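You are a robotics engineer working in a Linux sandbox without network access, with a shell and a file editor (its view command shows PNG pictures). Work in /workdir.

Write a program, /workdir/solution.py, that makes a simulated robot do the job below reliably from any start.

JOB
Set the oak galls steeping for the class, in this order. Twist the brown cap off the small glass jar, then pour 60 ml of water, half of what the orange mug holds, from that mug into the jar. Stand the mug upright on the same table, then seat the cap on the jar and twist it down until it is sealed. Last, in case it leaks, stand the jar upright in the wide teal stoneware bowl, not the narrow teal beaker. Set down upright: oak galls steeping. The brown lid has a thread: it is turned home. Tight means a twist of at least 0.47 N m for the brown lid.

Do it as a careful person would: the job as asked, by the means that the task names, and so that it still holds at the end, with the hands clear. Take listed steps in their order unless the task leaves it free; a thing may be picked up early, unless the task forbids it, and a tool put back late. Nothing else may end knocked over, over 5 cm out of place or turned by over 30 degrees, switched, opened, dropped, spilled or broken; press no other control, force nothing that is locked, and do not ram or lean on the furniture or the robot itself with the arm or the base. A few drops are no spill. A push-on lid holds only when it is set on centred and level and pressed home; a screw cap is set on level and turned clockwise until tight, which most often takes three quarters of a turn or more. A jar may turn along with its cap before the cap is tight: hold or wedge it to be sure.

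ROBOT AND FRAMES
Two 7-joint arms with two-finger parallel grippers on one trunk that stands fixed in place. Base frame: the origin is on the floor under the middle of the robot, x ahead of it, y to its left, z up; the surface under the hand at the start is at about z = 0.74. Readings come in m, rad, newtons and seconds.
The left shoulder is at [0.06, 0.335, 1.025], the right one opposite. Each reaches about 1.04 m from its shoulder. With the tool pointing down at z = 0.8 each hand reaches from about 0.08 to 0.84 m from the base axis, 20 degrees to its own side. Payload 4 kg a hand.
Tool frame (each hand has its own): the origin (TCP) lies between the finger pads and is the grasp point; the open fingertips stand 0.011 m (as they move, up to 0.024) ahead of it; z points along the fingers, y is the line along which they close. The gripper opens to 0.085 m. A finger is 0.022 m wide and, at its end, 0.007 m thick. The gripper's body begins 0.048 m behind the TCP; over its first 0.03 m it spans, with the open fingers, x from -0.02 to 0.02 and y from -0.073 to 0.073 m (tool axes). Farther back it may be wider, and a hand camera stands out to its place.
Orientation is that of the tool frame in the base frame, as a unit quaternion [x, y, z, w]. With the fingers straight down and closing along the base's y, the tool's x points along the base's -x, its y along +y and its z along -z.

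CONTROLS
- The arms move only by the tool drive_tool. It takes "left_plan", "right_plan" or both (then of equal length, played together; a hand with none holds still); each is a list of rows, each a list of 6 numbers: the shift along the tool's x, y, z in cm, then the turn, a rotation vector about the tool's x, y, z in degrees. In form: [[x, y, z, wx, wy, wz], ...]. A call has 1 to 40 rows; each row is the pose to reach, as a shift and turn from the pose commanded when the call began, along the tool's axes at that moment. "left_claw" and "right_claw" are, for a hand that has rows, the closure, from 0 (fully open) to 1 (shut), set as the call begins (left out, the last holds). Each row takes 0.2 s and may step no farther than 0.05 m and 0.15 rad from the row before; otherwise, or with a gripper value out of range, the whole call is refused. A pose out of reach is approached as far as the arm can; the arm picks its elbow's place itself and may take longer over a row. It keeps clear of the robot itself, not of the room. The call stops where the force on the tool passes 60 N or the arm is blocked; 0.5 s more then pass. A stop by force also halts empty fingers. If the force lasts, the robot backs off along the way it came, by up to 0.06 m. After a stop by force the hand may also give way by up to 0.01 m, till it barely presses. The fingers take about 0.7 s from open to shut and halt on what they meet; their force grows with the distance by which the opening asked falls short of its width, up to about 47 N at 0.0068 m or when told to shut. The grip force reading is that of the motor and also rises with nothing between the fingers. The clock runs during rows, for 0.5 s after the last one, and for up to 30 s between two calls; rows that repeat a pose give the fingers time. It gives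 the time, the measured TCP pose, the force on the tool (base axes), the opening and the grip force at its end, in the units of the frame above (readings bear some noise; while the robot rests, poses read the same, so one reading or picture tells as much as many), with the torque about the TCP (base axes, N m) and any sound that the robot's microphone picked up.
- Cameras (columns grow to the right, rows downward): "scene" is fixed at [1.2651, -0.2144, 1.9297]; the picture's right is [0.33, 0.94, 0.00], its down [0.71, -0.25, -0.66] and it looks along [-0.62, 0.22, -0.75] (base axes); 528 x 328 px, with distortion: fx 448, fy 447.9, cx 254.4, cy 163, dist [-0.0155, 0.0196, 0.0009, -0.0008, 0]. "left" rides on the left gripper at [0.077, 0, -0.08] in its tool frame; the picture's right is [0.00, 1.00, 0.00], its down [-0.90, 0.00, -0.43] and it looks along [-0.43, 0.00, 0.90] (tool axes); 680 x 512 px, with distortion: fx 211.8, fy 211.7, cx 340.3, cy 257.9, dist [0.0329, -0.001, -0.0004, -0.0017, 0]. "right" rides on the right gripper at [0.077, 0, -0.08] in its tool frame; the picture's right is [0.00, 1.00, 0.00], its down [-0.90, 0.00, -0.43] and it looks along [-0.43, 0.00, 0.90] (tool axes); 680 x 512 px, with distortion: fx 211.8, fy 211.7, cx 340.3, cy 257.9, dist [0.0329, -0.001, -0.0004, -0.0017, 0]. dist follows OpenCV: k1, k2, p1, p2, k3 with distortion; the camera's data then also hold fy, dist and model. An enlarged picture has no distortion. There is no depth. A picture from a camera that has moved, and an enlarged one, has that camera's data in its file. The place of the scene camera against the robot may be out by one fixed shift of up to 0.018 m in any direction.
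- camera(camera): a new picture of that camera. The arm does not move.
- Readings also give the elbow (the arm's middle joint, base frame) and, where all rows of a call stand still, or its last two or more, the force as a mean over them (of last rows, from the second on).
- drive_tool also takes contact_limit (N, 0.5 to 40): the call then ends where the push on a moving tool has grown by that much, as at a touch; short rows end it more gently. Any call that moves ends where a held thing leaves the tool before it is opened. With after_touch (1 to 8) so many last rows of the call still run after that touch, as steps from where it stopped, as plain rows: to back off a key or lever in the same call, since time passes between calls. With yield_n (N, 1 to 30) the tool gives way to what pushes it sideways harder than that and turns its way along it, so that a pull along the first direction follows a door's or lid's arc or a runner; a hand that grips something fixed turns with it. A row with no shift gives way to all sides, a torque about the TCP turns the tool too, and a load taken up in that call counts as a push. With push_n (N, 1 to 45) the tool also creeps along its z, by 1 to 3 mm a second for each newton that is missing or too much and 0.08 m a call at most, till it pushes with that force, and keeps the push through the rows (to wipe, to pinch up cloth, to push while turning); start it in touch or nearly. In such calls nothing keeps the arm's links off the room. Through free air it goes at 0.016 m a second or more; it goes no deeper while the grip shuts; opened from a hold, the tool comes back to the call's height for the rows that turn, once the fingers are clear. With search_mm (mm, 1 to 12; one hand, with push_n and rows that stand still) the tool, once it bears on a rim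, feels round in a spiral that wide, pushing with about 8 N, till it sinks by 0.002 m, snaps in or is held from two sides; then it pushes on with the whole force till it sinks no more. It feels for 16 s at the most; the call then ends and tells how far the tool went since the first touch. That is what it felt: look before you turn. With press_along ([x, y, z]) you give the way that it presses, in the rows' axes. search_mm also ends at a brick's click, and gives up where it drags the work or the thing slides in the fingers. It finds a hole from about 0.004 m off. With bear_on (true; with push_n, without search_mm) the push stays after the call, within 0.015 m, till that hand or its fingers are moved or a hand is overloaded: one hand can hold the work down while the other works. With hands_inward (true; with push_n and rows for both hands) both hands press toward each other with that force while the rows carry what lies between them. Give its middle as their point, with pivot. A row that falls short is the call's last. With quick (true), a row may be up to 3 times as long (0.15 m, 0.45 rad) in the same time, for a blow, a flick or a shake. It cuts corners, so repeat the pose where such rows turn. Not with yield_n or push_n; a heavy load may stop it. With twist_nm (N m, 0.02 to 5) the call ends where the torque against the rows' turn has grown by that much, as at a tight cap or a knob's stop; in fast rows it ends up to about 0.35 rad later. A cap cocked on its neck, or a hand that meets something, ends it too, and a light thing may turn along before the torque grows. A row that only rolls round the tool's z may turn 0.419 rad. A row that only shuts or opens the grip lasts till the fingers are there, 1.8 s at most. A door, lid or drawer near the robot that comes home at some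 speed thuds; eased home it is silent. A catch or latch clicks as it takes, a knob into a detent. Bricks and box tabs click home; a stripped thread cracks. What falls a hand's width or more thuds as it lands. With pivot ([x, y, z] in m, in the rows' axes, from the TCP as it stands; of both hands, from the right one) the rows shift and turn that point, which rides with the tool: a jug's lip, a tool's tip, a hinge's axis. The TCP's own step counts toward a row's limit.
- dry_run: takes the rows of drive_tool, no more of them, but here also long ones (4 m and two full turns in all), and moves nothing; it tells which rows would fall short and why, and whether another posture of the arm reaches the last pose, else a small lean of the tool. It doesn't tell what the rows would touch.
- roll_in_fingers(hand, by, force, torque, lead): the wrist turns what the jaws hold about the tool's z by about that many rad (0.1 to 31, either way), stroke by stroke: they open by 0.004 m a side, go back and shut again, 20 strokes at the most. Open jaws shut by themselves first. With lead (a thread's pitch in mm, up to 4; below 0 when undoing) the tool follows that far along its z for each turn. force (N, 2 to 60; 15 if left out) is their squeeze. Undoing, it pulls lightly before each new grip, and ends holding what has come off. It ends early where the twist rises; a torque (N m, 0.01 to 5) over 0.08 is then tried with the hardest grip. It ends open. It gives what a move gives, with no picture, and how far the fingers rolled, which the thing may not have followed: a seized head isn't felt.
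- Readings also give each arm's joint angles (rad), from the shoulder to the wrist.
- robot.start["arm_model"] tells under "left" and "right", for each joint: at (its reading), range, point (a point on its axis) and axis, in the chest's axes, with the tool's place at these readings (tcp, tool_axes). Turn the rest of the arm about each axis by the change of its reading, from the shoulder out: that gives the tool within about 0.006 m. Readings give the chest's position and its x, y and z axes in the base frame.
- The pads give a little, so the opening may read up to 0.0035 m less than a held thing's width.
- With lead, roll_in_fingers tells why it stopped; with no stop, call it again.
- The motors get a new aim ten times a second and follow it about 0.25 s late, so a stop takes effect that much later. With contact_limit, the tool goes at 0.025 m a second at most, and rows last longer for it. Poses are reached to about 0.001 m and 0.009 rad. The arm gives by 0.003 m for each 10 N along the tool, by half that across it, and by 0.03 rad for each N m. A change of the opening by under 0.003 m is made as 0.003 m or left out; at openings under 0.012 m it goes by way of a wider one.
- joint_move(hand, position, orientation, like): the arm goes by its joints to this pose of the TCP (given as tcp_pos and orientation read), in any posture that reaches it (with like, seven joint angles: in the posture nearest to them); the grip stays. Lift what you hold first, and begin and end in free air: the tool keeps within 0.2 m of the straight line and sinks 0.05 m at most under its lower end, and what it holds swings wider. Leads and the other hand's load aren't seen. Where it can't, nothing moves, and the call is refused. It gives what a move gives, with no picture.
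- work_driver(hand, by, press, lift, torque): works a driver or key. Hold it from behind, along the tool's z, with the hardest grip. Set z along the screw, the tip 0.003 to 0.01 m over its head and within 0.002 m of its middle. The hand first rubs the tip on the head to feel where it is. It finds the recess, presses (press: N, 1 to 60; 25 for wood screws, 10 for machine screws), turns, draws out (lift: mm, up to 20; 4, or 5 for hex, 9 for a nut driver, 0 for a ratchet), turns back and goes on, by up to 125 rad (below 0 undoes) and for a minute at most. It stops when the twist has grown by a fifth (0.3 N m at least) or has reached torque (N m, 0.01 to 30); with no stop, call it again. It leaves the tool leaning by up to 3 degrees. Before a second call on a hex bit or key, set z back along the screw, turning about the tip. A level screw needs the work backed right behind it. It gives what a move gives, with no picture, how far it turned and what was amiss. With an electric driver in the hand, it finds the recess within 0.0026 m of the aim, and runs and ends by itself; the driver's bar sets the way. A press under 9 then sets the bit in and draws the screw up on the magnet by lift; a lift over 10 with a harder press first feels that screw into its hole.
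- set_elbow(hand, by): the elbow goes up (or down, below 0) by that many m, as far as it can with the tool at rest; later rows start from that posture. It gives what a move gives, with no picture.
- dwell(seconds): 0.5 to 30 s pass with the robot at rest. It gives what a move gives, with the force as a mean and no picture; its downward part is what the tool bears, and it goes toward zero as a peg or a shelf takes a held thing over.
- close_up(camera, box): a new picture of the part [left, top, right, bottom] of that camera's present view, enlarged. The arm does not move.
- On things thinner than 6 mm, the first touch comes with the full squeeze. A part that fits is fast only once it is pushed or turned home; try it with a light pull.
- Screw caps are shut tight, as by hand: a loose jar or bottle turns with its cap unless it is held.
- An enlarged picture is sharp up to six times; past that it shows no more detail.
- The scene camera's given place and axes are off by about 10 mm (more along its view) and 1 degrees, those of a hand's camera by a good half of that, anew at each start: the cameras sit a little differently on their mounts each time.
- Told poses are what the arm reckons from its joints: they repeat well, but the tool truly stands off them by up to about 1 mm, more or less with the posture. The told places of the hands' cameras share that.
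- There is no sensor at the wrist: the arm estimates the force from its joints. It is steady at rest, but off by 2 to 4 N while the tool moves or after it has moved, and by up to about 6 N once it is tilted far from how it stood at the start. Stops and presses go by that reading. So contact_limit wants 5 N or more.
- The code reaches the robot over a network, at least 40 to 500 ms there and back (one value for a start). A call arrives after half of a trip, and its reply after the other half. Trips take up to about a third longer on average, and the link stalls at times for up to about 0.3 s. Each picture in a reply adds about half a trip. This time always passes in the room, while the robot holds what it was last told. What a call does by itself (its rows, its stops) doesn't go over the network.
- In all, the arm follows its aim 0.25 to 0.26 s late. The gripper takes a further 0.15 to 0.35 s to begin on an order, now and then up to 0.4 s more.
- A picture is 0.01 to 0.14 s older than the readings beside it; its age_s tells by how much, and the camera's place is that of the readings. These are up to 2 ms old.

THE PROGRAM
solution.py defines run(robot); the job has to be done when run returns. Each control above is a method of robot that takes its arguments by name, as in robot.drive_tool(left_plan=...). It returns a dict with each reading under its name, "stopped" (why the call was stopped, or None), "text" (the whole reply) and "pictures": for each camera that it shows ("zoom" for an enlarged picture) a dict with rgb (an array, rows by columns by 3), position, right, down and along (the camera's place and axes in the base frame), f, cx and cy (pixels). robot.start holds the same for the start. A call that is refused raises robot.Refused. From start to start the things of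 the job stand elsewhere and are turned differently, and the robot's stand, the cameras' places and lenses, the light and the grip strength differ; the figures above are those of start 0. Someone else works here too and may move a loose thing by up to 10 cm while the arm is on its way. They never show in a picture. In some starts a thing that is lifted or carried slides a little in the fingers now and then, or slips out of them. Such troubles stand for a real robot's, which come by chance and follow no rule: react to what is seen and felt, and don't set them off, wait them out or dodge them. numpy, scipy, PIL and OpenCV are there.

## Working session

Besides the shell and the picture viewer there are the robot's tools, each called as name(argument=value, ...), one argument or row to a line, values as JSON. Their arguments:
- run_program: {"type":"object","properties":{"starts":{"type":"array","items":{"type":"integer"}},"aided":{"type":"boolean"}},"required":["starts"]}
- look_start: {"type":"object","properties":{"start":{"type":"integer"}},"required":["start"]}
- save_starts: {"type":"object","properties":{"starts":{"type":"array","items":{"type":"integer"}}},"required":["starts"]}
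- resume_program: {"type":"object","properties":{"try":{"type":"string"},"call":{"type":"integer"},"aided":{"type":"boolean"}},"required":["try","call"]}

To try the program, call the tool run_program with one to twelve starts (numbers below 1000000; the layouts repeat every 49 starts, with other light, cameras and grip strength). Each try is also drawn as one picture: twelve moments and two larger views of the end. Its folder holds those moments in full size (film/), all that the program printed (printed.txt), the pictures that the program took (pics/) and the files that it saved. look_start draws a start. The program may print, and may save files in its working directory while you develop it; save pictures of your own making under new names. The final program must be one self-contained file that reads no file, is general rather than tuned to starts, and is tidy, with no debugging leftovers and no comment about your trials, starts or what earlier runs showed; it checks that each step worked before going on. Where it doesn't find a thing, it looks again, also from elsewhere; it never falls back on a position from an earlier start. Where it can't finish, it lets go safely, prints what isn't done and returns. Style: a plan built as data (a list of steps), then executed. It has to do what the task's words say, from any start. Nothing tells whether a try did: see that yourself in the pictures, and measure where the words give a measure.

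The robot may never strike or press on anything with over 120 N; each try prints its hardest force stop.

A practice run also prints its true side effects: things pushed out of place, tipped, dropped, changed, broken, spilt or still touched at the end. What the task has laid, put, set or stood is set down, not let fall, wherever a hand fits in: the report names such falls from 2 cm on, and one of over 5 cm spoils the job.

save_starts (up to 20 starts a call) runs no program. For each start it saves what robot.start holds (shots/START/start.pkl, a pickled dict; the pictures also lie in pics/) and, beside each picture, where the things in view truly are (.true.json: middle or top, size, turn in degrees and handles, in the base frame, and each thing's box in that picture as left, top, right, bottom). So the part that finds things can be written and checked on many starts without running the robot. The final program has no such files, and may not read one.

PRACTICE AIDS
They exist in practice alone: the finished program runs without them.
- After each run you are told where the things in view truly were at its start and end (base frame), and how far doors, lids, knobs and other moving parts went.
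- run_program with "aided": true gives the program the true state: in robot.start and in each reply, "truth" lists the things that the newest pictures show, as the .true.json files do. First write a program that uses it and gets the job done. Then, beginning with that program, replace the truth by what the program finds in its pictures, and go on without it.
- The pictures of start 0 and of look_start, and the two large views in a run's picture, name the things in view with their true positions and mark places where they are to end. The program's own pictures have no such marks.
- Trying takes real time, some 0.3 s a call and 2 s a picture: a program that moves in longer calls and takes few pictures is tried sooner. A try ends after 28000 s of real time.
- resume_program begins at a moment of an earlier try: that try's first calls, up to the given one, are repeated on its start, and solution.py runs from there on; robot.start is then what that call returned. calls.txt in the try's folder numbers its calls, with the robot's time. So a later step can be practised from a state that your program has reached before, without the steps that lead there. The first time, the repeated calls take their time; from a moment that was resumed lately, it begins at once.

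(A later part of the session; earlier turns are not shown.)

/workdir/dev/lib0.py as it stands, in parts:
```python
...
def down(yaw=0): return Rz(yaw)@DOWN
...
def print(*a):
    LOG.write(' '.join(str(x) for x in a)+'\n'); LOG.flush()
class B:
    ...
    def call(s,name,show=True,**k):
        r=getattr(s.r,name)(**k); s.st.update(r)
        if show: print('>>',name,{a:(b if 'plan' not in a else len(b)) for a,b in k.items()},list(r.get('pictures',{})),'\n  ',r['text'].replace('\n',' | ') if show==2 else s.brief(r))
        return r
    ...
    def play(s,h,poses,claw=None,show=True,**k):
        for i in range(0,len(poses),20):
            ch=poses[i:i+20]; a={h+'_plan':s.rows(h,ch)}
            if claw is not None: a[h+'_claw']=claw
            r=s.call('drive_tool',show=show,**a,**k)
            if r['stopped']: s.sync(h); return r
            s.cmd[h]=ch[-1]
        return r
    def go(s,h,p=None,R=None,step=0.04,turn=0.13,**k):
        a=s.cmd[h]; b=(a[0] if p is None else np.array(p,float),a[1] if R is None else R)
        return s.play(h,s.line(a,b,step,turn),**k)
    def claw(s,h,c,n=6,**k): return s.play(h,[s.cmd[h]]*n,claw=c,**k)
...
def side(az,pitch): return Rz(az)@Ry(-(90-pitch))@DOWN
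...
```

```bash
cd /workdir; cat dev/cam.py dev/kin.py dev/mp.py dev/lst.py; python3 dev/lst.py | head -70
```

```text
import numpy as np, cv2, pickle, json, glob
def proj(p,X):
    X=np.asarray(X,float)-np.asarray(p['position'])
    z=X@np.asarray(p['along']); x=X@np.asarray(p['right'])/z; y=X@np.asarray(p['down'])/z
    d=p.get('dist')
    if d is not None:
        k1,k2,p1,p2,k3=d; r2=x*x+y*y; g=1+k1*r2+k2*r2*r2+k3*r2**3
        x,y=x*g+2*p1*x*y+p2*(r2+2*x*x), y*g+p1*(r2+2*y*y)+2*p2*x*y
    u=p['f']*x+p['cx']; v=p.get('fy',p['f'])*y+p['cy']
    return np.stack([np.where(z>0,u,-1e4),np.where(z>0,v,-1e4)],-1)
def ray(p,uv):
    uv=np.asarray(uv,float).reshape(-1,1,2)
    K=np.array([[p['f'],0,p['cx']],[0,p.get('fy',p['f']),p['cy']],[0,0,1]])
    n=cv2.undistortPointsIter(uv,K,np.asarray(p.get('dist',np.zeros(5)),float),None,None,(3,30,1e-9)).reshape(-1,2)
    d=n[:,:1]*np.asarray(p['right'])+n[:,1:]*np.asarray(p['down'])+np.asarray(p['along'])
    return d/np.linalg.norm(d,axis=1,keepdims=True)
def hit(p,uv,z):
    d=ray(p,uv); o=np.asarray(p['position']); return o+d*((z-o[2])/d[:,2:])
def rect(p,z,x0,x1,y0,y1,res):
    xs=np.arange(x0,x1,res); ys=np.arange(y0,y1,res)
    X=np.stack(list(np.meshgrid(xs,ys,indexing='ij'))+[np.full((len(xs),len(ys)),z)],-1)
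    uv=proj(p,X).astype(np.float32)
    return cv2.remap(p['rgb'],uv[...,0],uv[...,1],cv2.INTER_LINEAR)
def start(s): return pickle.load(open(f'/workdir/shots/{s}/start.pkl','rb'))
def truth(s):
    T={}
    for f in glob.glob(f'/workdir/shots/{s}/pics/*.true.json'):
        for t in json.load(open(f))['things']: T[t['name']]=t
    return T
def loadpic(path):
    p=json.load(open(path[:-4]+'.json')); p['rgb']=cv2.imread(path)[...,::-1].copy()
    for k in ('position','right','down','along'): p[k]=np.array(p[k])
    return p
def tri(obs):
    A=np.zeros((3,3));b=np.zeros(3)
    for p,uv in obs:
        d=ray(p,uv)[0]; M=np.eye(3)-np.outer(d,d); A+=M; b+=M@p['position']
    return np.linalg.solve(A,b)
import numpy as np
from scipy.spatial.transform import Rotation as Rot
from lib0 import Rz,Ry,Rx,down,DOWN
def axang(a,t):
    K=np.array([[0,-a[2],a[1]],[a[2],0,-a[0]],[-a[1],a[0],0]]); return np.eye(3)+np.sin(t)*K+(1-np.cos(t))*K@K
class Arm:
    def __init__(s,st,h):
        m=st['arm_model'][h]; s.at=np.array(m['at']); s.lo,s.hi=np.array(m['range']).T
        o=np.array(st['chest position']); s.pt=np.array(m['point'])+o; s.ax=np.array(m['axis']); s.ax/=np.linalg.norm(s.ax,axis=1)[:,None]
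        s.tcp=np.array(m['tcp'])+o; s.R=np.array(m['tool_axes']).T
    def fk(s,q):
        R=np.eye(3); t=np.zeros(3); P=[];A=[]
        for i in range(7):
            p=R@s.pt[i]+t; a=R@s.ax[i]; P.append(p);A.append(a)
            M=axang(a,q[i]-s.at[i]); R=M@R; t=M@(t-p)+p
        return R@s.tcp+t,R@s.R,np.array(P),np.array(A)
    def ik(s,p,R,q,it=60,k=0.1):
        q=np.array(q,float); mid=(s.lo+s.hi)/2; half=(s.hi-s.lo)/2
        for _ in range(it):
            x,Q,P,A=s.fk(q); e=np.r_[p-x,0.3*Rot.from_matrix(R@Q.T).as_rotvec()]
            J=np.vstack([np.cross(A,x-P).T,0.3*A.T]); Ji=J.T@np.linalg.inv(J@J.T+1e-4*np.eye(6))
            u=(q-mid)/half; g=-k*u**7*3
            dq=Ji@e+(np.eye(7)-Ji@J)@g
            dq*=min(1,0.3/max(1e-9,abs(dq).max())); q=np.clip(q+dq,s.lo,s.hi)
        x,Q,P,A=s.fk(q)
        return q,np.linalg.norm(np.r_[p-x,0.3*Rot.from_matrix(R@Q.T).as_rotvec()]),P
def side(az,pitch,under=True):
    # fingers point along azimuth az, pitched down; camera underneath
    R=Rz(az)@Ry(-(90-pitch))@DOWN
    return R if under else R@Rz(180)
if __name__=='__main__':
    from cam import start
    st=start(0); np.set_printoptions(precision=2,suppress=True,linewidth=200)
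    a=Arm(st,'right'); print(side(90,25))
    for P0 in ([0.35,0.0],[0.45,0.0],[0.45,0.15],[0.35,0.15],[0.45,-0.15]):
        for az in (0,20,45,70,90,110):
            # follow path from tool-down
            for branch in (0,-360):
                q=a.at.copy(); ok=0
                for t in np.linspace(0,1,12): q,e,P=a.ik(a.tcp+(np.r_[P0,0.95]-a.tcp)*t,down((az+branch)*t),q,8)
                for t in np.linspace(0,1,12): q,e,P=a.ik(np.r_[P0,0.95-0.16*t],side(az,90-65*t),q,8)
                q,e,P=a.ik(np.r_[P0,0.79],side(az,25),q)
                print(P0,az,branch,'%.3f'%e,q,'elbow',P[3])
import sys,cv2,numpy as np
# mp.py ncols height files...
n=int(sys.argv[1]); H=int(sys.argv[2]); ims=[]
for f in sys.argv[3:]:
    im=cv2.imread(f); im=cv2.resize(im,(int(im.shape[1]*H/im.shape[0]),H),interpolation=cv2.INTER_AREA if H<im.shape[0] else cv2.INTER_CUBIC)
    cv2.putText(im,f.split('/')[-1][:-4],(5,16),0,0.5,(0,255,255),1); ims.append(im)
rows=[np.hstack(ims[i:i+n]) for i in range(0,len(ims),n)]
W=max(r.shape[1] for r in rows)
cv2.imwrite('/workdir/dev/m.png',np.vstack([np.pad(r,((0,0),(0,W-r.shape[1]),(0,0))) for r in rows]))
import json,glob,pickle
for s in range(60):
    T={}
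    for f in glob.glob(f'shots/{s}/pics/*.true.json'):
        for t in json.load(open(f))['things']: T[t['name']]=t
    st=pickle.load(open(f'shots/{s}/start.pkl','rb'))
    o=[]
    for n in sorted(T):
        t=T[n]
        if n=='brown lid': continue
        o.append(f"{n[:5]} {t.get('centre',t.get('top'))} {t['yaw']:.0f}"+(f" {t['size']}" if s<3 or 'table' in n else ''))
    print(s,' | '.join(o))
names={}
for s in range(60):
    for f in glob.glob(f'shots/{s}/pics/*.true.json'):
        for t in json.load(open(f))['things']: names.setdefault(t['name'],set()).add(tuple(t['size']))
print(names)
0 far c [0.85, 0.225, 0.74] 180 [1.1, 1.23] | mug [0.402, 0.128, 0.787] 113 [0.116, 0.078, 0.095] | oak g [0.309, -0.022, 0.789] -60 [0.07, 0.07, 0.098] | stone [0.525, -0.185, 0.786] -90 [0.14, 0.133, 0.091]
1 mug [0.494, 0.066, 0.787] 138 [0.116, 0.078, 0.095] | oak g [0.649, -0.166, 0.789] -14 [0.07, 0.07, 0.098] | stone [0.419, -0.152, 0.786] 94 [0.14, 0.133, 0.091]
2 mug [0.381, 0.256, 0.787] -63 [0.116, 0.078, 0.095] | oak g [0.389, -0.165, 0.789] 134 [0.07, 0.07, 0.098] | stone [0.468, -0.372, 0.786] -127 [0.14, 0.133, 0.091] | yarn  [0.66, 0.192, 0.78] -120 [0.133, 0.09, 0.08]
3 mug [0.334, 0.161, 0.787] -111 | oak g [0.258, -0.151, 0.789] 86 | stone [0.577, -0.302, 0.786] 84 | yarn  [0.61, 0.242, 0.78] -120
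4 far c [0.8, 0.225, 0.74] -180 [1.1, 1.23] | mug [0.4, 0.259, 0.787] 116 | oak g [0.285, -0.022, 0.789] -89 | stone [0.659, -0.219, 0.786] -72 | yarn  [0.541, 0.592, 0.78] 160
5 far c [0.8, 0.225, 0.74] -180 [1.1, 1.23] | mug [0.376, 0.201, 0.787] -61 | oak g [0.499, -0.196, 0.789] -141 | stone [0.74, -0.266, 0.786] 81 | yarn  [0.61, 0.243, 0.78] -120
6 mug [0.353, 0.228, 0.787] -167 | oak g [0.372, -0.067, 0.789] -70 | stone [0.383, -0.254, 0.786] 12
7 mug [0.282, 0.048, 0.787] -1 | oak g [0.335, -0.104, 0.789] 57 | stone [0.675, -0.201, 0.786] -159
8 far c [0.8, 0.225, 0.74] 180 [1.1, 1.23] | mug [0.336, 0.244, 0.787] -107 | oak g [0.341, 0.1, 0.789] -106 | stone [0.315, -0.315, 0.786] -27 | yarn  [0.73, 0.136, 0.78] 160
9 far c [0.8, 0.175, 0.74] 180 [1.1, 1.23] | mug [0.336, -0.03, 0.787] -71 | oak g [0.44, -0.204, 0.789] -150 | stone [0.528, -0.355, 0.786] 21 | yarn  [0.61, 0.192, 0.78] -120
10 mug [0.36, 0.045, 0.787] -161 | oak g [0.486, -0.125, 0.789] 114 | stone [0.434, -0.27, 0.786] 81
11 far c [0.85, 0.175, 0.74] 180 [1.1, 1.23] | mug [0.556, -0.044, 0.787] 87 | oak g [0.394, -0.106, 0.789] -58 | stone [0.77, -0.408, 0.786] 87 | yarn  [0.66, 0.192, 0.78] -120
12 mug [0.32, -0.009, 0.787] 74 | oak g [0.558, -0.148, 0.789] 93 | stone [0.775, -0.264, 0.786] -56 | yarn  [0.78, 0.136, 0.78] 160
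13 mug [0.353, 0.095, 0.787] -26 | oak g [0.488, -0.078, 0.789] -142 | stone [0.579, -0.353, 0.786] 125 | yarn  [0.275, 0.43, 0.78] -100
14 mug [0.331, 0.215, 0.787] -91 | oak g [0.431, -0.117, 0.789] 166 | stone [0.602, -0.295, 0.786] -117 | yarn  [0.66, 0.192, 0.78] -120
15 mug [0.287, 0.079, 0.787] 180 | oak g [0.471, -0.109, 0.789] 50 | stone [0.445, -0.27, 0.786] 6 | yarn  [0.61, 0.242, 0.78] -120
16 far c [0.8, 0.225, 0.74] 180 [1.1, 1.23] | mug [0.491, 0.069, 0.787] -8 | oak g [0.462, -0.283, 0.789] -136 | stone [0.738, -0.348, 0.786] -135 | yarn  [0.73, 0.136, 0.78] 160
17 far c [0.85, 0.225, 0.74] 180 [1.1, 1.23] | mug [0.448, 0.202, 0.787] -90 | oak g [0.558, 0.094, 0.789] -93 | stone [0.425, -0.191, 0.786] -110 | yarn  [0.66, 0.242, 0.78] -120
18 mug [0.436, 0.123, 0.787] 162 | oak g [0.285, -0.039, 0.789] -65 | stone [0.402, -0.282, 0.786] -17 | yarn  [0.61, 0.292, 0.78] -120
19 mug [0.304, 0.182, 0.787] 154 | oak g [0.451, -0.093, 0.789] 67 | stone [0.705, -0.4, 0.786] -137
20 mug [0.318, -0.065, 0.787] -122 | oak g [0.513, -0.114, 0.789] -176 | stone [0.476, -0.356, 0.786] -91 | yarn  [0.73, 0.136, 0.78] 160
21 mug [0.328, 0.311, 0.787] -81 | oak g [0.487, -0.124, 0.789] -125 | stone [0.337, -0.153, 0.786] 172 | yarn  [0.677, 0.357, 0.78] 160
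22 mug [0.491, 0.276, 0.787] -171 | oak g [0.421, -0.302, 0.789] 122 | stone [0.517, -0.125, 0.786] 115
23 mug [0.459, 0.062, 0.787] 16 | oak g [0.504, -0.08, 0.789] 74 | stone [0.695, -0.202, 0.786] -179 | yarn  [0.61, 0.243, 0.78] -120
24 far c [0.8, 0.175, 0.74] 180 [1.1, 1.23] | mug [0.256, 0.116, 0.787] -82 | oak g [0.446, 0.007, 0.789] 38 | stone [0.543, -0.383, 0.786] -53 | yarn  [0.73, 0.086, 0.78] 160
25 far c [0.8, 0.225, 0.74] 180 [1.1, 1.23] | mug [0.388, 0.07, 0.787] -102 | oak g [0.5, -0.132, 0.789] 119 | stone [0.72, -0.309, 0.786] -139
26 far c [0.8, 0.275, 0.74] 180 [1.1, 1.23] | mug [0.402, 0.018, 0.787] -176 | oak g [0.343, -0.182, 0.789] 107 | stone [0.69, -0.294, 0.786] -127 | yarn  [0.772, 0.08, 0.78] 180
27 far c [0.8, 0.225, 0.74] -180 [1.1, 1.23] | mug [0.348, -0.053, 0.787] -95 | oak g [0.542, -0.246, 0.789] -32 | stone [0.387, -0.295, 0.786] -161 | yarn  [0.61, 0.243, 0.78] -120
28 mug [0.423, 0.325, 0.787] -61 | oak g [0.389, 0.017, 0.789] -146 | stone [0.428, -0.202, 0.786] -178 | yarn  [0.61, 0.242, 0.78] -120
29 mug [0.328, 0.231, 0.787] 87 | oak g [0.511, -0.032, 0.789] -100 | stone [0.393, -0.241, 0.786] 174 | yarn  [0.66, 0.192, 0.78] -120
30 far c [0.8, 0.225, 0.74] -180 [1.1, 1.23] | mug [0.367, 0.217, 0.787] -179 | oak g [0.265, 0.041, 0.789] -91 | stone [0.311, -0.177, 0.786] -177 | yarn  [0.677, 0.357, 0.78] 160
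31 far c [0.85, 0.275, 0.74] 180 [1.1, 1.23] | mug [0.516, -0.029, 0.787] -178 | oak g [0.663, -0.124, 0.789] -66 | stone [0.546, -0.283, 0.786] 160 | yarn  [0.66, 0.292, 0.78] -120
32 mug [0.317, 0.0, 0.787] 34 | oak g [0.339, 0.125, 0.789] -17 | stone [0.691, -0.281, 0.786] 129 | yarn  [0.275, 0.53, 0.78] -100
33 mug [0.262, 0.077, 0.787] 88 | oak g [0.26, -0.089, 0.789] 87 | stone [0.56, -0.288, 0.786] 103
34 mug [0.3, 0.214, 0.787] 169 | oak g [0.332, -0.076, 0.789] -63 | stone [0.66, -0.254, 0.786] -58 | yarn  [0.73, 0.136, 0.78] 160
35 far c [0.8, 0.225, 0.74] 180 [1.1, 1.23] | mug [0.323, 0.149, 0.787] 89 | oak g [0.385, -0.086, 0.789] 140 | stone [0.678, -0.222, 0.786] 72
36 far c [0.8, 0.225, 0.74] 180 [1.1, 1.23] | mug [0.348, 0.096, 0.787] 91 | oak g [0.334, -0.189, 0.789] -131 | stone [0.743, -0.255, 0.786] 94
37 far c [0.8, 0.275, 0.74] -180 [1.1, 1.23] | mug [0.391, 0.265, 0.787] 140 | oak g [0.282, 0.137, 0.789] -72 | stone [0.319, -0.311, 0.786] -11 | yarn  [0.762, 0.291, 0.78] 130
38 mug [0.347, -0.106, 0.787] -103 | oak g [0.571, 0.04, 0.789] 38 | stone [0.548, -0.354, 0.786] -93 | yarn  [0.66, 0.242, 0.78] -120
39 mug [0.335, 0.054, 0.787] -51 | oak g [0.477, -0.152, 0.789] 53 | stone [0.429, -0.318, 0.786] 69 | yarn  [0.66, 0.192, 0.78] -120
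40 mug [0.449, 0.278, 0.787] 29 | oak g [0.374, 0.133, 0.789] -52 | stone [0.381, -0.357, 0.786] 70 | yarn  [0.66, 0.242, 0.78] -120
41 mug [0.336, 0.049, 0.787] 46 | oak g [0.526, -0.06, 0.789] -96 | stone [0.476, -0.25, 0.786] 72
42 mug [0.287, 0.305, 0.787] -127 | oak g [0.483, 0.115, 0.789] -170 | stone [0.49, -0.28, 0.786] -63 | yarn  [0.73, 0.136, 0.78] 160
43 mug [0.435, 0.225, 0.787] 175 | oak g [0.255, -0.171, 0.789] -106 | stone [0.625, -0.38, 0.786] -29
44 mug [0.315, 0.242, 0.787] 69 | oak g [0.332, -0.065, 0.789] -86 | stone [0.34, -0.403, 0.786] 3 | yarn  [0.78, 0.086, 0.78] 160
45 far c [0.8, 0.275, 0.74] 180 [1.1, 1.23] | mug [0.455, 0.264, 0.787] 29 | oak g [0.353, 0.137, 0.789] -159 | stone [0.344, -0.086, 0.786] 76 | yarn  [0.78, 0.484, 0.78] -170
46 far c [0.8, 0.175, 0.74] 180 [1.1, 1.23] | mug [0.332, -0.018, 0.787] -27 | oak g [0.579, -0.238, 0.789] 136 | stone [0.539, -0.386, 0.786] -105 | yarn  [0.677, 0.307, 0.78] 160
47 far c [0.8, 0.175, 0.74] 180 [1.1, 1.23] | mug [0.339, 0.089, 0.787] 79 | oak g [0.535, -0.084, 0.789] 1 | stone [0.34, -0.328, 0.786] -102
48 mug [0.508, 0.353, 0.787] 65 | oak g [0.535, -0.066, 0.789] -60 | stone [0.338, -0.147, 0.786] -129 | yarn  [0.66, 0.292, 0.78] -120
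49 mug [0.402, 0.128, 0.787] 113 | oak g [0.309, -0.022, 0.789] -60 | stone [0.525, -0.185, 0.786] -90 | yarn  [0.66, 0.242, 0.78] -120
50 mug [0.494, 0.066, 0.787] 138 | oak g [0.649, -0.166, 0.789] -14 | stone [0.419, -0.152, 0.786] 94 | yarn  [0.61, 0.293, 0.78] -120
51 mug [0.381, 0.256, 0.787] -63 | oak g [0.389, -0.165, 0.789] 134 | stone [0.468, -0.372, 0.786] -127 | yarn  [0.66, 0.192, 0.78] -120
52 far c [0.8, 0.225, 0.74] -180 [1.1, 1.23] | mug [0.334, 0.161, 0.787] -111 | oak g [0.258, -0.151, 0.789] 86 | stone [0.577, -0.302, 0.786] 85 | yarn  [0.729, 0.136, 0.78] 160
53 mug [0.4, 0.259, 0.787] 116 | oak g [0.285, -0.022, 0.789] -89 | stone [0.659, -0.219, 0.786] -73 | yarn  [0.61, 0.242, 0.78] -120
54 mug [0.376, 0.201, 0.787] -61 | oak g [0.499, -0.196, 0.789] -141 | stone [0.74, -0.266, 0.786] 81 | yarn  [0.73, 0.136, 0.78] 160
55 mug [0.353, 0.228, 0.787] -167 | oak g [0.372, -0.067, 0.789] -70 | stone [0.383, -0.254, 0.786] 12
56 mug [0.282, 0.048, 0.787] -1 | oak g [0.335, -0.104, 0.789] 57 | stone [0.675, -0.201, 0.786] -159 | yarn  [0.677, 0.357, 0.78] 160
57 mug [0.336, 0.244, 0.787] -107 | oak g [0.341, 0.1, 0.789] -106 | stone [0.315, -0.315, 0.786] -27 | yarn  [0.275, 0.48, 0.78] -100
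58 mug [0.336, -0.03, 0.787] -71 | oak g [0.44, -0.204, 0.789] -150 | stone [0.528, -0.355, 0.786] 21
59 mug [0.36, 0.045, 0.787] -161 | oak g [0.486, -0.125, 0.789] 114 | stone [0.434, -0.27, 0.786] 81
{'oak gall jar': {(0.07, 0.07, 0.098)}, 'mug': {(0.116, 0.078, 0.095)}, 'far class table': {(1.1, 1.23)}, 'stoneware bowl': {(0.14, 0.133, 0.091)}, 'brown lid': {(0.06, 0.059, 0.015)}, 'yarn ball': {(0.133, 0.09, 0.08)}}
```

```bash
cd /workdir; python3 dev/mp.py 3 400 start0/pics/000_scene.png start0/pics/000_left.png start0/pics/000_right.png runs/009_start2/pics/069_right.png runs/009_start2/pics/070_zoom.png runs/004_start0/pics/003_zoom.png; ls runs/009_start2 runs/009_start2/pics; tail -5 runs/009_start2/calls.txt | cut -c1-300; cat dev/e3.py | head -60
```

```text
runs/009_start2:
calls.txt
film
film.png
log.txt
pics
printed.txt
solution.py

runs/009_start2/pics:
000_left.json
000_left.png
000_right.json
000_right.png
000_scene.json
000_scene.png
029_zoom.json
029_zoom.png
053_right.json
053_right.png
061_right.json
061_right.png
064_left.json
064_left.png
069_right.json
069_right.png
070_zoom.json
070_zoom.png
51 87.2 s drive_tool
52 89.6 s drive_tool
53 91.5 s drive_tool
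54 91.6 s camera
55 91.7 s close_up
def run(robot):
    b=B(robot)
    b.go('left',[0.40,0.30,1.10],down(0),show=0)
    b.go('right',[0.40,0.0,0.95],down(0),show=0)
    R=Rz(-90)@Ry(-60)@DOWN@Rz(180)
    b.go('left',[0.40,0.30,0.98],down(90),show=0)
    b.go('left',[0.40,0.33,0.93],side(-90,-5)@Rz(180),show=2)
    def pic():
        p=b.call('close_up',camera='left',box=[240,110,440,260],show=0)
        print(b.st['right_tcp_pos'],b.st['right_orientation'])
    b.call('camera',camera='left',show=0)
    pic()
    b.go('right',None,down(-90),show=0); pic()
    b.claw('right',0.3); pic()
```

View /workdir/dev/m.png

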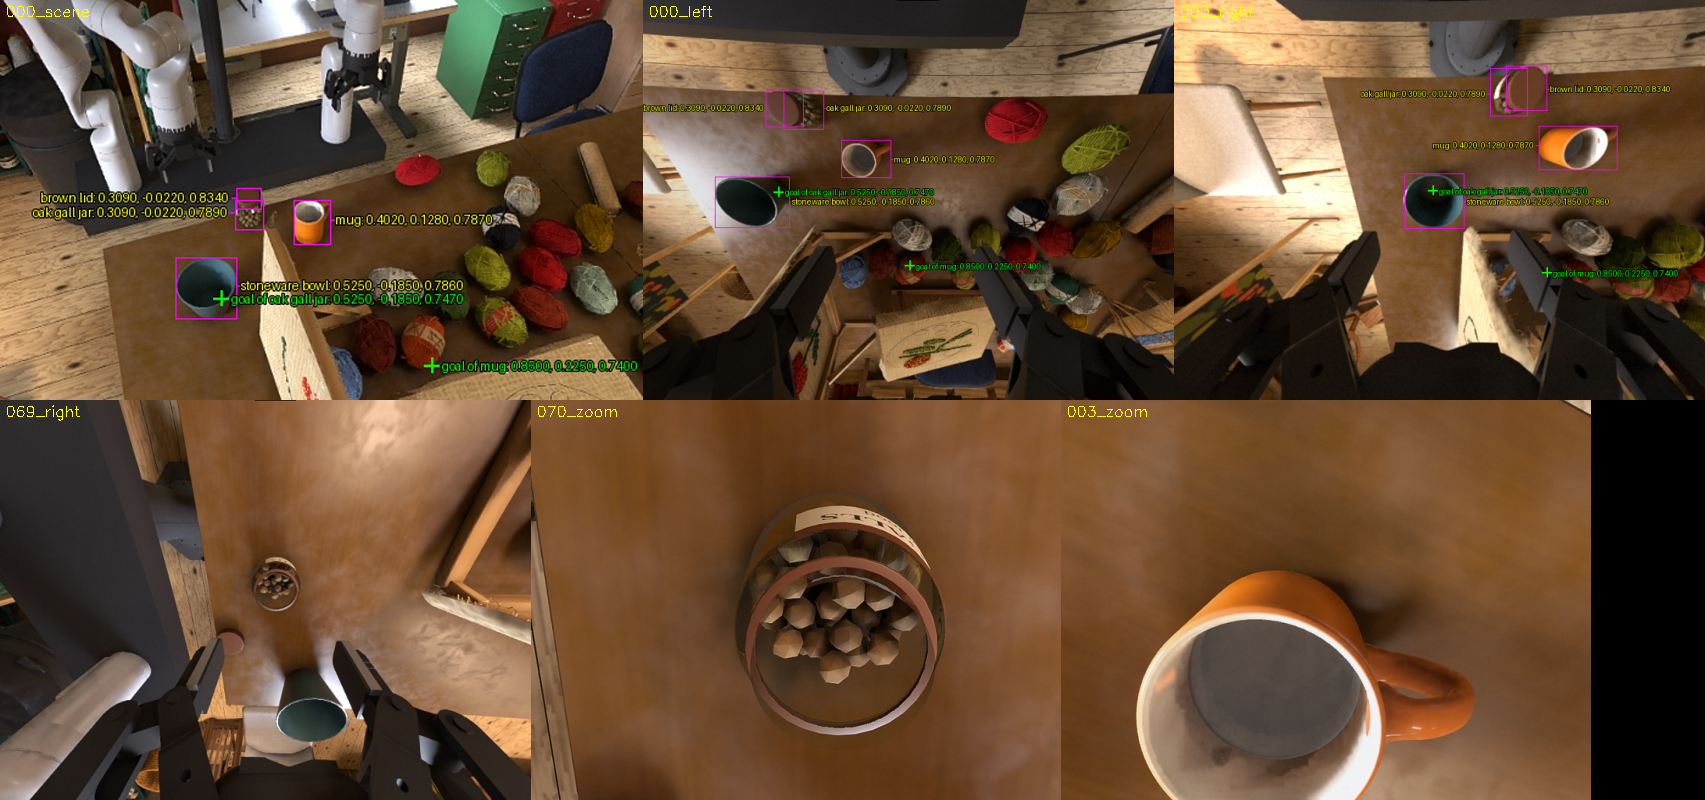

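```bash
cd /workdir; cat > dev/e7.py <<'EOF'
def run(robot):
    b=B(robot)
    b.call('dwell',seconds=0.5,show=0)
    b.call('camera',camera='left',show=0)
    def tr(n): return [t for t in b.st['truth'] if n in t['name']][0]
    M=np.array([0.381,0.256,0]); J=np.array([0.392,-0.102,0])
    b.go('right',[0.30,-0.33,1.0],show=0)
    def look(tag,X,half=0.06):
        p=b.call('camera',camera='left',show=0)['pictures']['left']
        d=np.array(X)-p['position']; z=d@p['along']; u=p['cx']+p['f']*(d@p['right'])/z; v=p['cy']+p['f']*(d@p['down'])/z; w=p['f']*half/z
        b.call('close_up',camera='left',box=[int(u-w*1.33),int(v-w),int(u+w*1.33),int(v+w)],show=0)
        print(tag,b.st['left_contact_force'],b.st['left_moment'],b.st['left_grip_width'],[ (t['name'],t['centre'],t['tilt']) for t in b.st['truth'] if t['name'] in('mug','oak gall jar')])
    b.go('left',M+[0,-0.03,0.90],down(270),show=0); b.play('left',[b.cmd['left']]*3,show=0); look('before',M+[0,0,0.81])
    b.go('left',M+[0,0,0.90],down(270),show=0)
    b.go('left',M+[0,0,0.81],step=0.02,show=0)
    b.claw('left',1)
    look('grip',M+[0,0,0.81],0.05)
    b.go('left',M+[0,0,0.87],step=0.01); look('lift',M+[0,0,0.87],0.05)
    LIP=np.array([0.039,0,-0.025])
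    L=J+[0,-0.012,0.838+0.016]
    def pose(t,L):
        R=side(-90,90-t); return (L-R@LIP,R)
    b.go('left',pose(0,L+[0,0,0.10])[0]+[0,0.25,0],step=0.02,show=0)
    b.go('left',pose(0,L+[0,0,0.10])[0],step=0.02,show=0)
    b.play('left',[pose(t,L+[0,0,0.10*max(0,1-t/50)]) for t in np.arange(3,51,3)])
    for t in (54,57,60,62,64,66,68,70,72,74):
        t0=np.degrees(np.arccos(-b.cmd['left'][1][2,2]))
        b.play('left',[pose(a,L) for a in np.linspace(t0,t,5)[1:]]+[pose(t,L)]*2,show=2 if t>60 else 0)
        b.call('camera',camera='left',show=0)
        r=b.call('dwell',seconds=2,show=0); print(t,r['left_mean force'],r['left_moment'],r['text'][-100:])
    b.call('camera',camera='left',show=0)
    b.play('left',[pose(t,L+[0,0,0.10*max(0,1-t/50)]) for t in np.arange(72,-1,-3)])
    b.go('left',pose(0,L+[0,0,0.10])[0]+[0,0.25,0],step=0.02,show=0)
    b.go('left',M+[0,0,0.83],step=0.02,show=0)
    b.go('left',M+[0,0,0.805],step=0.004,contact_limit=6)
    look('down',M+[0,0,0.81],0.05)
    b.claw('left',0)
    b.go('left',M+[0,0,0.90],down(270),show=0)
    b.go('left',M+[0,-0.03,0.90],down(270),show=0); b.play('left',[b.cmd['left']]*3,show=0); look('after',M+[0,0,0.81])
    b.go('left',J+[0,-0.03,0.90],down(270),show=0); b.play('left',[b.cmd['left']]*3,show=0); look('jar',J+[0,0,0.81])
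    b.go('left',[0.38,0.25,1.0],down(270),show=0)
EOF
cat dev/lib0.py dev/e7.py > solution.py
```

```text
(no output)
```

resume_program(
  try="009_start2",
  call=53,
  aided=true,
)

```text
start 2: the program ran to its end; ended at 183 s after 67 calls; force stops 1, the hardest at 78 N; side effects: spilled 62 ml or g; something was spilt; picture: runs/010_start2/film.png
truly, at the start (base frame, m): oak gall jar middle [0.389, -0.165, 0.789], turned 134.0 degrees; mug middle [0.381, 0.256, 0.787], turned -63.0 degrees; stoneware bowl middle [0.468, -0.372, 0.786], turned -127.0 degrees; brown lid middle [0.389, -0.165, 0.834], turned 134.0 degrees; yarn ball middle [0.66, 0.192, 0.78], turned -120.0 degrees
truly, at the end (base frame, m): oak gall jar middle [0.428, -0.184, 0.789], turned -174.0 degrees; mug middle [0.368, 0.234, 0.787], turned -35.0 degrees; stoneware bowl middle [0.468, -0.372, 0.786], turned -127.0 degrees; brown lid middle [0.301, -0.248, 0.747], turned 73.0 degrees; yarn ball middle [0.325, 0.43, 0.78], turned -100.0 degrees; yarn ball middle [0.66, 0.192, 0.78], turned -120.0 degrees; yarn ball middle [0.727, 0.307, 0.78], turned 160.0 degrees; yarn ball middle [0.688, 0.437, 0.78], turned 180.0 degrees
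```

```bash
cd /workdir; cut -c1-700 runs/010_start2/log.txt; ls runs/010_start2/pics/*.png
```

```text
before [0.1, 1.0, 0.2] [0.1, -0.02, 0.07] 0.0848 [('oak gall jar', [0.392, -0.102, 0.789], 0), ('mug', [0.381, 0.256, 0.787], 0)]
>> drive_tool {'left_plan': 6, 'left_claw': 1} [] 
   l:[0.3769, 0.2561, 0.8424] F[0.7, 1.1, -0.5] M[0.01, 0.07, 0.08] w0.0381 g1.4 r:[0.3002, -0.3311, 0.9998] F[-1.0, 0.2, 0.0] M[0.09, -0.12, -0.02] w0.0771 g0.1 t101.2 stop=stopped in row 2 (left hand): the held thing left the tool; the commanded pose is now the measured one
grip [0.7, 1.1, -0.5] [0.01, 0.07, 0.08] 0.0381 [('oak gall jar', [0.392, -0.102, 0.789], 0), ('mug', [0.355, 0.257, 0.788], 0)]
>> drive_tool {'left_plan': 3} [] 
   l:[0.381, 0.2561, 0.8705] F[0.0, 0.5, -5.1] M[0.09, -0.13, -0.09] w0.0058 g46.8 r:[0.3003, -0.331, 0.9999] F[-0.3, 0.5, 0.1] M[0.04, 0.0, -0.01] w0.0771 g0.1 t102.6 stop=None
lift [0.0, 0.5, -5.1] [0.09, -0.13, -0.09] 0.0058 [('oak gall jar', [0.392, -0.102, 0.789], 0), ('mug', [0.358, 0.246, 0.815], 2)]
>> drive_tool {'left_plan': 16} [] 
   l:[0.3926, -0.1584, 0.8707] F[-1.6, -0.4, -4.7] M[0.38, -0.41, 0.29] w0.0058 g46.1 r:[0.3003, -0.3311, 0.9998] F[-0.6, -0.3, -1.1] M[0.12, -0.09, 0.04] w0.0771 g0.1 t112.1 stop=None
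54 [-0.99, -0.59, -6.39] [0.41, -0.31, 0.12] chest axes: [[1.0, 0.0, 0.0], [0.0, 1.0, 0.0], [0.0, 0.0, 1.0]]
stops so far: 1, the hardest at 78 N
57 [-0.97, -1.2, -5.26] [0.38, -0.28, 0.32] chest axes: [[1.0, 0.0, 0.0], [0.0, 1.0, 0.0], [0.0, 0.0, 1.0]]
stops so far: 1, the hardest at 78 N
60 [-1.72, -0.01, -5.81] [0.18, -0.22, 0.37] chest axes: [[1.0, 0.0, 0.0], [0.0, 1.0, 0.0], [0.0, 0.0, 1.0]]
stops so far: 1, the hardest at 78 N
>> drive_tool {'left_plan': 6} [] 
   time: 127.1 | left_tcp_pos: [0.3929, -0.1547, 0.8764] | left_orientation: [0.605, 0.606, -0.366, 0.364] | left_contact_force: [-1.2, -0.2, -6.1] | left_mean force: [-1.27, -0.26, -5.98] | left_moment: [0.18, -0.25, 0.28] | left_grip_width: 0.0058 | left_finger_force: 46.5 | left_joint angles: [1.189, 1.023, 0.955, 2.066, -2.093, 1.607, -0.663] | left_elbow: [0.2028, -0.003, 1.2399] | right_tcp_pos: [0.3003, -0.3311, 0.9998] | right_orientation: [0.708, 0.707, 0.003, -0.001] | right_contact_force: [-0.8, -0.4, 0.0] | right_mean force: [-0.77, -0.37, -0.07] | right_moment: [0.14, -0.07, 0.04] | right_grip_width: 0.0771 | right_finger_force: 0.1 | right_joint angles: [1.735, -0.656, 1.061, 2
62 [-1.25, -0.22, -6.08] [0.16, -0.27, 0.29] chest axes: [[1.0, 0.0, 0.0], [0.0, 1.0, 0.0], [0.0, 0.0, 1.0]]
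stops so far: 1, the hardest at 78 N
>> drive_tool {'left_plan': 6} [] 
   time: 131.5 | left_tcp_pos: [0.3927, -0.1537, 0.8779] | left_orientation: [0.599, 0.599, -0.376, 0.375] | left_contact_force: [-0.9, -1.1, -6.4] | left_mean force: [-1.03, -1.28, -6.27] | left_moment: [0.27, -0.13, 0.3] | left_grip_width: 0.0058 | left_finger_force: 46.8 | left_joint angles: [1.166, 1.033, 0.934, 2.077, -2.117, 1.642, -0.63] | left_elbow: [0.211, -0.0021, 1.2359] | right_tcp_pos: [0.3003, -0.3311, 0.9998] | right_orientation: [0.708, 0.707, 0.003, -0.001] | right_contact_force: [-0.8, -0.5, 0.0] | right_mean force: [-0.83, -0.37, -0.1] | right_moment: [0.17, -0.09, 0.04] | right_grip_width: 0.0771 | right_finger_force: 0.0 | right_joint angles: [1.735, -0.656, 1.061, 2.14
64 [-0.92, -1.11, -6.42] [0.27, -0.12, 0.3] chest axes: [[1.0, 0.0, 0.0], [0.0, 1.0, 0.0], [0.0, 0.0, 1.0]]
stops so far: 1, the hardest at 78 N
>> drive_tool {'left_plan': 6} [] 
   time: 135.9 | left_tcp_pos: [0.3927, -0.1521, 0.8797] | left_orientation: [0.594, 0.593, -0.385, 0.384] | left_contact_force: [-1.0, -2.1, -5.7] | left_mean force: [-1.24, -1.93, -5.65] | left_moment: [0.43, -0.33, 0.15] | left_grip_width: 0.0058 | left_finger_force: 46.9 | left_joint angles: [1.147, 1.044, 0.916, 2.086, -2.133, 1.674, -0.604] | left_elbow: [0.218, -0.0001, 1.2319] | right_tcp_pos: [0.3003, -0.3311, 0.9998] | right_orientation: [0.708, 0.707, 0.003, -0.001] | right_contact_force: [-0.9, -0.3, -0.1] | right_mean force: [-0.83, -0.34, -0.12] | right_moment: [0.13, -0.09, 0.04] | right_grip_width: 0.0771 | right_finger_force: 0.1 | right_joint angles: [1.735, -0.656, 1.061, 
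66 [-1.01, -2.13, -5.58] [0.43, -0.33, 0.15] chest axes: [[1.0, 0.0, 0.0], [0.0, 1.0, 0.0], [0.0, 0.0, 1.0]]
stops so far: 1, the hardest at 78 N
>> drive_tool {'left_plan': 6} [] 
   time: 140.3 | left_tcp_pos: [0.392, -0.1518, 0.881] | left_orientation: [0.587, 0.587, -0.395, 0.393] | left_contact_force: [-0.6, -0.8, -4.9] | left_mean force: [-0.48, -0.82, -4.94] | left_moment: [0.43, -0.19, 0.18] | left_grip_width: 0.0058 | left_finger_force: 46.7 | left_joint angles: [1.127, 1.054, 0.894, 2.091, -2.152, 1.707, -0.578] | left_elbow: [0.2251, 0.0009, 1.228] | right_tcp_pos: [0.3003, -0.3311, 0.9998] | right_orientation: [0.708, 0.707, 0.003, -0.001] | right_contact_force: [-0.8, -0.3, -0.1] | right_mean force: [-0.81, -0.35, -0.1] | right_moment: [0.13, -0.07, 0.04] | right_grip_width: 0.0771 | right_finger_force: 0.1 | right_joint angles: [1.735, -0.656, 1.061, 2.14
68 [-0.56, -0.78, -4.82] [0.43, -0.18, 0.17] chest axes: [[1.0, 0.0, 0.0], [0.0, 1.0, 0.0], [0.0, 0.0, 1.0]]
stops so far: 1, the hardest at 78 N
>> drive_tool {'left_plan': 6} [] 
   time: 144.7 | left_tcp_pos: [0.3923, -0.1508, 0.8818] | left_orientation: [0.579, 0.579, -0.407, 0.404] | left_contact_force: [-0.6, -1.4, -4.7] | left_mean force: [-0.75, -1.35, -4.84] | left_moment: [0.54, -0.49, 0.26] | left_grip_width: 0.0058 | left_finger_force: 46.3 | left_joint angles: [1.101, 1.073, 0.867, 2.096, -2.175, 1.749, -0.546] | left_elbow: [0.2351, 0.0019, 1.2211] | right_tcp_pos: [0.3003, -0.3311, 0.9998] | right_orientation: [0.708, 0.707, 0.003, -0.001] | right_contact_force: [-0.7, -0.4, 0.0] | right_mean force: [-0.77, -0.34, -0.13] | right_moment: [0.14, -0.06, 0.05] | right_grip_width: 0.0771 | right_finger_force: 0.0 | right_joint angles: [1.735, -0.656, 1.061, 2
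70 [-0.63, -1.37, -4.72] [0.54, -0.49, 0.26] chest axes: [[1.0, 0.0, 0.0], [0.0, 1.0, 0.0], [0.0, 0.0, 1.0]]
stops so far: 1, the hardest at 78 N
>> drive_tool {'left_plan': 6} [] 
   time: 149.1 | left_tcp_pos: [0.3924, -0.1499, 0.8831] | left_orientation: [0.573, 0.573, -0.414, 0.416] | left_contact_force: [0.2, -1.3, -5.4] | left_mean force: [-0.3, -1.04, -5.26] | left_moment: [0.41, -0.28, 0.18] | left_grip_width: 0.0058 | left_finger_force: 47.2 | left_joint angles: [1.056, 1.061, 0.798, 2.101, -2.176, 1.742, -0.489] | left_elbow: [0.2481, 0.012, 1.2261] | right_tcp_pos: [0.3003, -0.3311, 0.9998] | right_orientation: [0.708, 0.707, 0.003, -0.001] | right_contact_force: [-0.8, -0.4, 0.1] | right_mean force: [-0.79, -0.32, -0.07] | right_moment: [0.15, -0.07, 0.04] | right_grip_width: 0.0771 | right_finger_force: 0.1 | right_joint angles: [1.735, -0.656, 1.061, 2.14
72 [0.13, -1.26, -5.33] [0.4, -0.28, 0.17] chest axes: [[1.0, 0.0, 0.0], [0.0, 1.0, 0.0], [0.0, 0.0, 1.0]]
stops so far: 1, the hardest at 78 N
>> drive_tool {'left_plan': 6} [] 
   time: 153.6 | left_tcp_pos: [0.3927, -0.1491, 0.8852] | left_orientation: [0.564, 0.566, -0.426, 0.425] | left_contact_force: [-0.1, -1.1, -4.3] | left_mean force: [-0.23, -1.18, -4.56] | left_moment: [0.37, -0.19, 0.02] | left_grip_width: 0.0058 | left_finger_force: 46.5 | left_joint angles: [0.997, 1.051, 0.716, 2.103, -2.173, 1.737, -0.433] | left_elbow: [0.265, 0.025, 1.2299] | right_tcp_pos: [0.3003, -0.3311, 0.9998] | right_orientation: [0.708, 0.707, 0.003, -0.001] | right_contact_force: [-0.6, -0.1, 0.0] | right_mean force: [-0.71, -0.3, -0.07] | right_moment: [0.1, -0.06, 0.04] | right_grip_width: 0.0771 | right_finger_force: 0.1 | right_joint angles: [1.735, -0.656, 1.061, 2.142
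74 [-0.18, -1.12, -4.31] [0.38, -0.18, 0.02] chest axes: [[1.0, 0.0, 0.0], [0.0, 1.0, 0.0], [0.0, 0.0, 1.0]]
stops so far: 1, the hardest at 78 N
>> drive_tool {'left_plan': 20} [] 
   l:[0.3926, -0.1578, 0.9096] F[-0.6, -0.1, -3.9] M[0.13, -0.18, 0.13] w0.0058 g46.8 r:[0.3003, -0.3311, 0.9998] F[-0.7, 0.1, -0.2] M[0.07, -0.11, 0.1] w0.0771 g0.0 t161.1 stop=None
>> drive_tool {'left_plan': 5} [] 
   l:[0.393, -0.1517, 0.9293] F[0.6, -1.2, -3.2] M[0.21, 0.01, -0.1] w0.0058 g46.2 r:[0.3003, -0.3311, 0.9998] F[-0.8, 0.0, -0.2] M[0.08, -0.12, 0.1] w0.0771 g0.1 t162.6 stop=None
>> drive_tool {'left_plan': 7, 'contact_limit': 6} [] 
   l:[0.3873, 0.2528, 0.8462] F[0.2, 0.3, -2.0] M[0.06, 0.12, 0.03] w0.0058 g47.0 r:[0.3003, -0.3311, 0.9998] F[-0.5, 1.5, 0.6] M[-0.14, -0.05, 0.07] w0.0771 g0.0 t169.4 stop=stopped in row 2 (left hand): the force on the tool changed by as much as was asked; the commanded pose now lies on the row's line, as far along as the tool got
down [0.2, 0.3, -2.0] [0.06, 0.12, 0.03] 0.0058 [('oak gall jar', [0.428, -0.184, 0.789], 0), ('mug', [0.365, 0.237, 0.792], 6)]
>> drive_tool {'left_plan': 6, 'left_claw': 0} [] 
   l:[0.3878, 0.2526, 0.8461] F[0.3, -0.7, 0.9] M[0.16, 0.02, 0.12] w0.0851 g0.0 r:[0.3003, -0.331, 0.9999] F[-0.5, 1.3, 0.4] M[-0.13, -0.04, 0.07] w0.0771 g0.1 t172.2 stop=None
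after [0.8, 0.5, -0.7] [-0.01, 0.19, 0.13] 0.0851 [('oak gall jar', [0.428, -0.184, 0.789], 0), ('mug', [0.368, 0.234, 0.787], 0)]
jar [0.3, 0.8, -0.1] [-0.12, 0.15, -0.02] 0.0851 [('oak gall jar', [0.428, -0.184, 0.789], 0), ('mug', [0.368, 0.234, 0.787], 0)]
runs/010_start2/pics/071_left.png
runs/010_start2/pics/076_left.png
runs/010_start2/pics/077_zoom.png
runs/010_start2/pics/082_left.png
runs/010_start2/pics/083_zoom.png
runs/010_start2/pics/085_left.png
runs/010_start2/pics/086_zoom.png
runs/010_start2/pics/092_left.png
runs/010_start2/pics/096_left.png
runs/010_start2/pics/100_left.png
runs/010_start2/pics/103_left.png
runs/010_start2/pics/107_left.png
runs/010_start2/pics/110_left.png
runs/010_start2/pics/114_left.png
runs/010_start2/pics/117_left.png
runs/010_start2/pics/121_left.png
runs/010_start2/pics/124_left.png
runs/010_start2/pics/127_left.png
runs/010_start2/pics/134_left.png
runs/010_start2/pics/135_zoom.png
runs/010_start2/pics/141_left.png
runs/010_start2/pics/142_zoom.png
runs/010_start2/pics/145_left.png
runs/010_start2/pics/146_zoom.png
```

View /workdir/runs/010_start2/film.png

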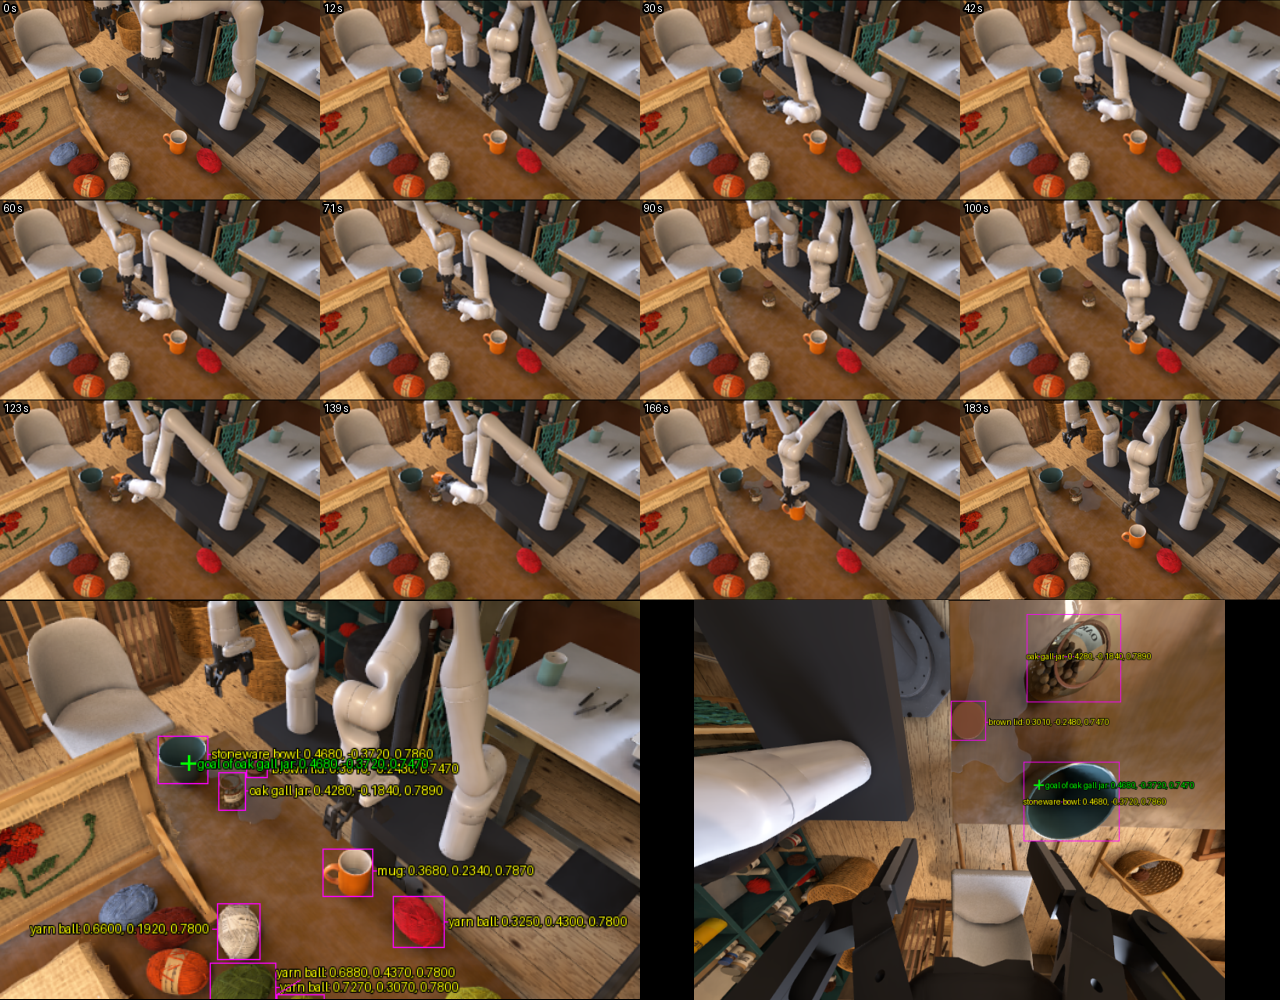

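```bash
cd /workdir; P=runs/010_start2/pics; python3 dev/mp.py 4 330 $P/076_left.png $P/077_zoom.png $P/082_left.png $P/085_left.png $P/092_left.png $P/103_left.png $P/114_left.png $P/124_left.png; cat dev/e5.py; cat shots/2/pics/000_left.true.json | head -c 1200
```

```text
def run(robot):
    b=B(robot); f=open('log.txt','w'); last=[None]
    def tr(n): return [t for t in b.st['truth'] if n in t['name']][0]
    h='left'; n='mug'
    def log(tag,r):
        t=tr(n); p,R=b.meas(h); rel=(R.T@(np.array(t['centre'])-p)*1000).round(0)
        if last[0] is None or abs(rel-last[0]).max()>2 or r['stopped'] or b.st[h+'_finger_force']<33 and tag[0]=='c':
            print(tag,b.st['time'],p[2],'rel',rel,t['tilt'],round(np.degrees(np.arccos(-R[2,2]))),b.st[h+'_grip_width'],b.st[h+'_finger_force'],r['stopped'],file=f,flush=True); last[0]=rel
    b.go('right',[0.35,-0.35,1.1],show=0)
    yaw=(tr(n)['yaw']+40)%180-40; z=0.800
    c=np.array(tr(n)['centre'])
    for att in range(3):
        c=np.array(tr(n)['centre'])
        b.go(h,[c[0],c[1],0.89],down(yaw),show=0)
        r=b.go(h,[c[0],c[1],z],step=0.01,contact_limit=8,show=0)
        r=b.claw(h,1,show=0); log('g',r)
        r=b.go(h,[c[0],c[1],z+0.05],step=0.01,show=0); log('c up',r)
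        if not r['stopped'] and last[0][2]<20: break
        b.go(h,[c[0],c[1],z],step=0.005,contact_limit=6,show=0); b.claw(h,0,show=0); b.go(h,[c[0],c[1],0.89],show=0)
    P=np.array([0.40,0.2,0.88])
    r=b.go(h,P,down(120),step=0.02,show=0); log('c mv',r)
    r=b.go(h,P,down(120)@Ry(50),step=0.02,turn=0.08,show=0); log('c tilt',r)
    for i in range(20):
        r=b.call('dwell',seconds=2,show=0); log('c dwell',r)
    for i in range(40):
        r=b.go(h,P+[0,0,0.01*(i%2)],down(120)@Ry(50+i%2*2),step=0.002,show=0); log('c wiggle',r)
        if r['stopped']: break
    b.call('camera',camera='left',show=0)
{"time_s": 0.0, "things": [{"name": "oak gall jar", "centre": [0.389, -0.165, 0.789], "size": [0.07, 0.07, 0.098], "yaw": 134.0, "tilt": 0, "foot_top_z": [0.74, 0.838], "box": [140, 151, 201, 195]}, {"name": "mug", "centre": [0.381, 0.256, 0.787], "size": [0.116, 0.078, 0.095], "yaw": -63.0, "tilt": 0, "foot_top_z": [0.74, 0.835], "handles": [[0.406, 0.208, 0.795]], "box": [367, 140, 440, 194]}, {"name": "stoneware bowl", "centre": [0.468, -0.372, 0.786], "size": [0.14, 0.133, 0.091], "yaw": -127.0, "tilt": 0, "foot_top_z": [0.74, 0.831], "box": [-15, 176, 118, 256]}, {"name": "brown lid", "centre": [0.389, -0.165, 0.834], "size": [0.06, 0.059, 0.015], "yaw": 134.0, "tilt": 0, "foot_top_z": [0.826, 0.841], "box": [118, 153, 167, 195]}, {"name": "yarn ball", "centre": [0.66, 0.192, 0.78], "size": [0.133, 0.09, 0.08], "yaw": -120.0, "tilt": 0, "foot_top_z": [0.74, 0.82], "box": [328, 273, 382, 315]}]}
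```

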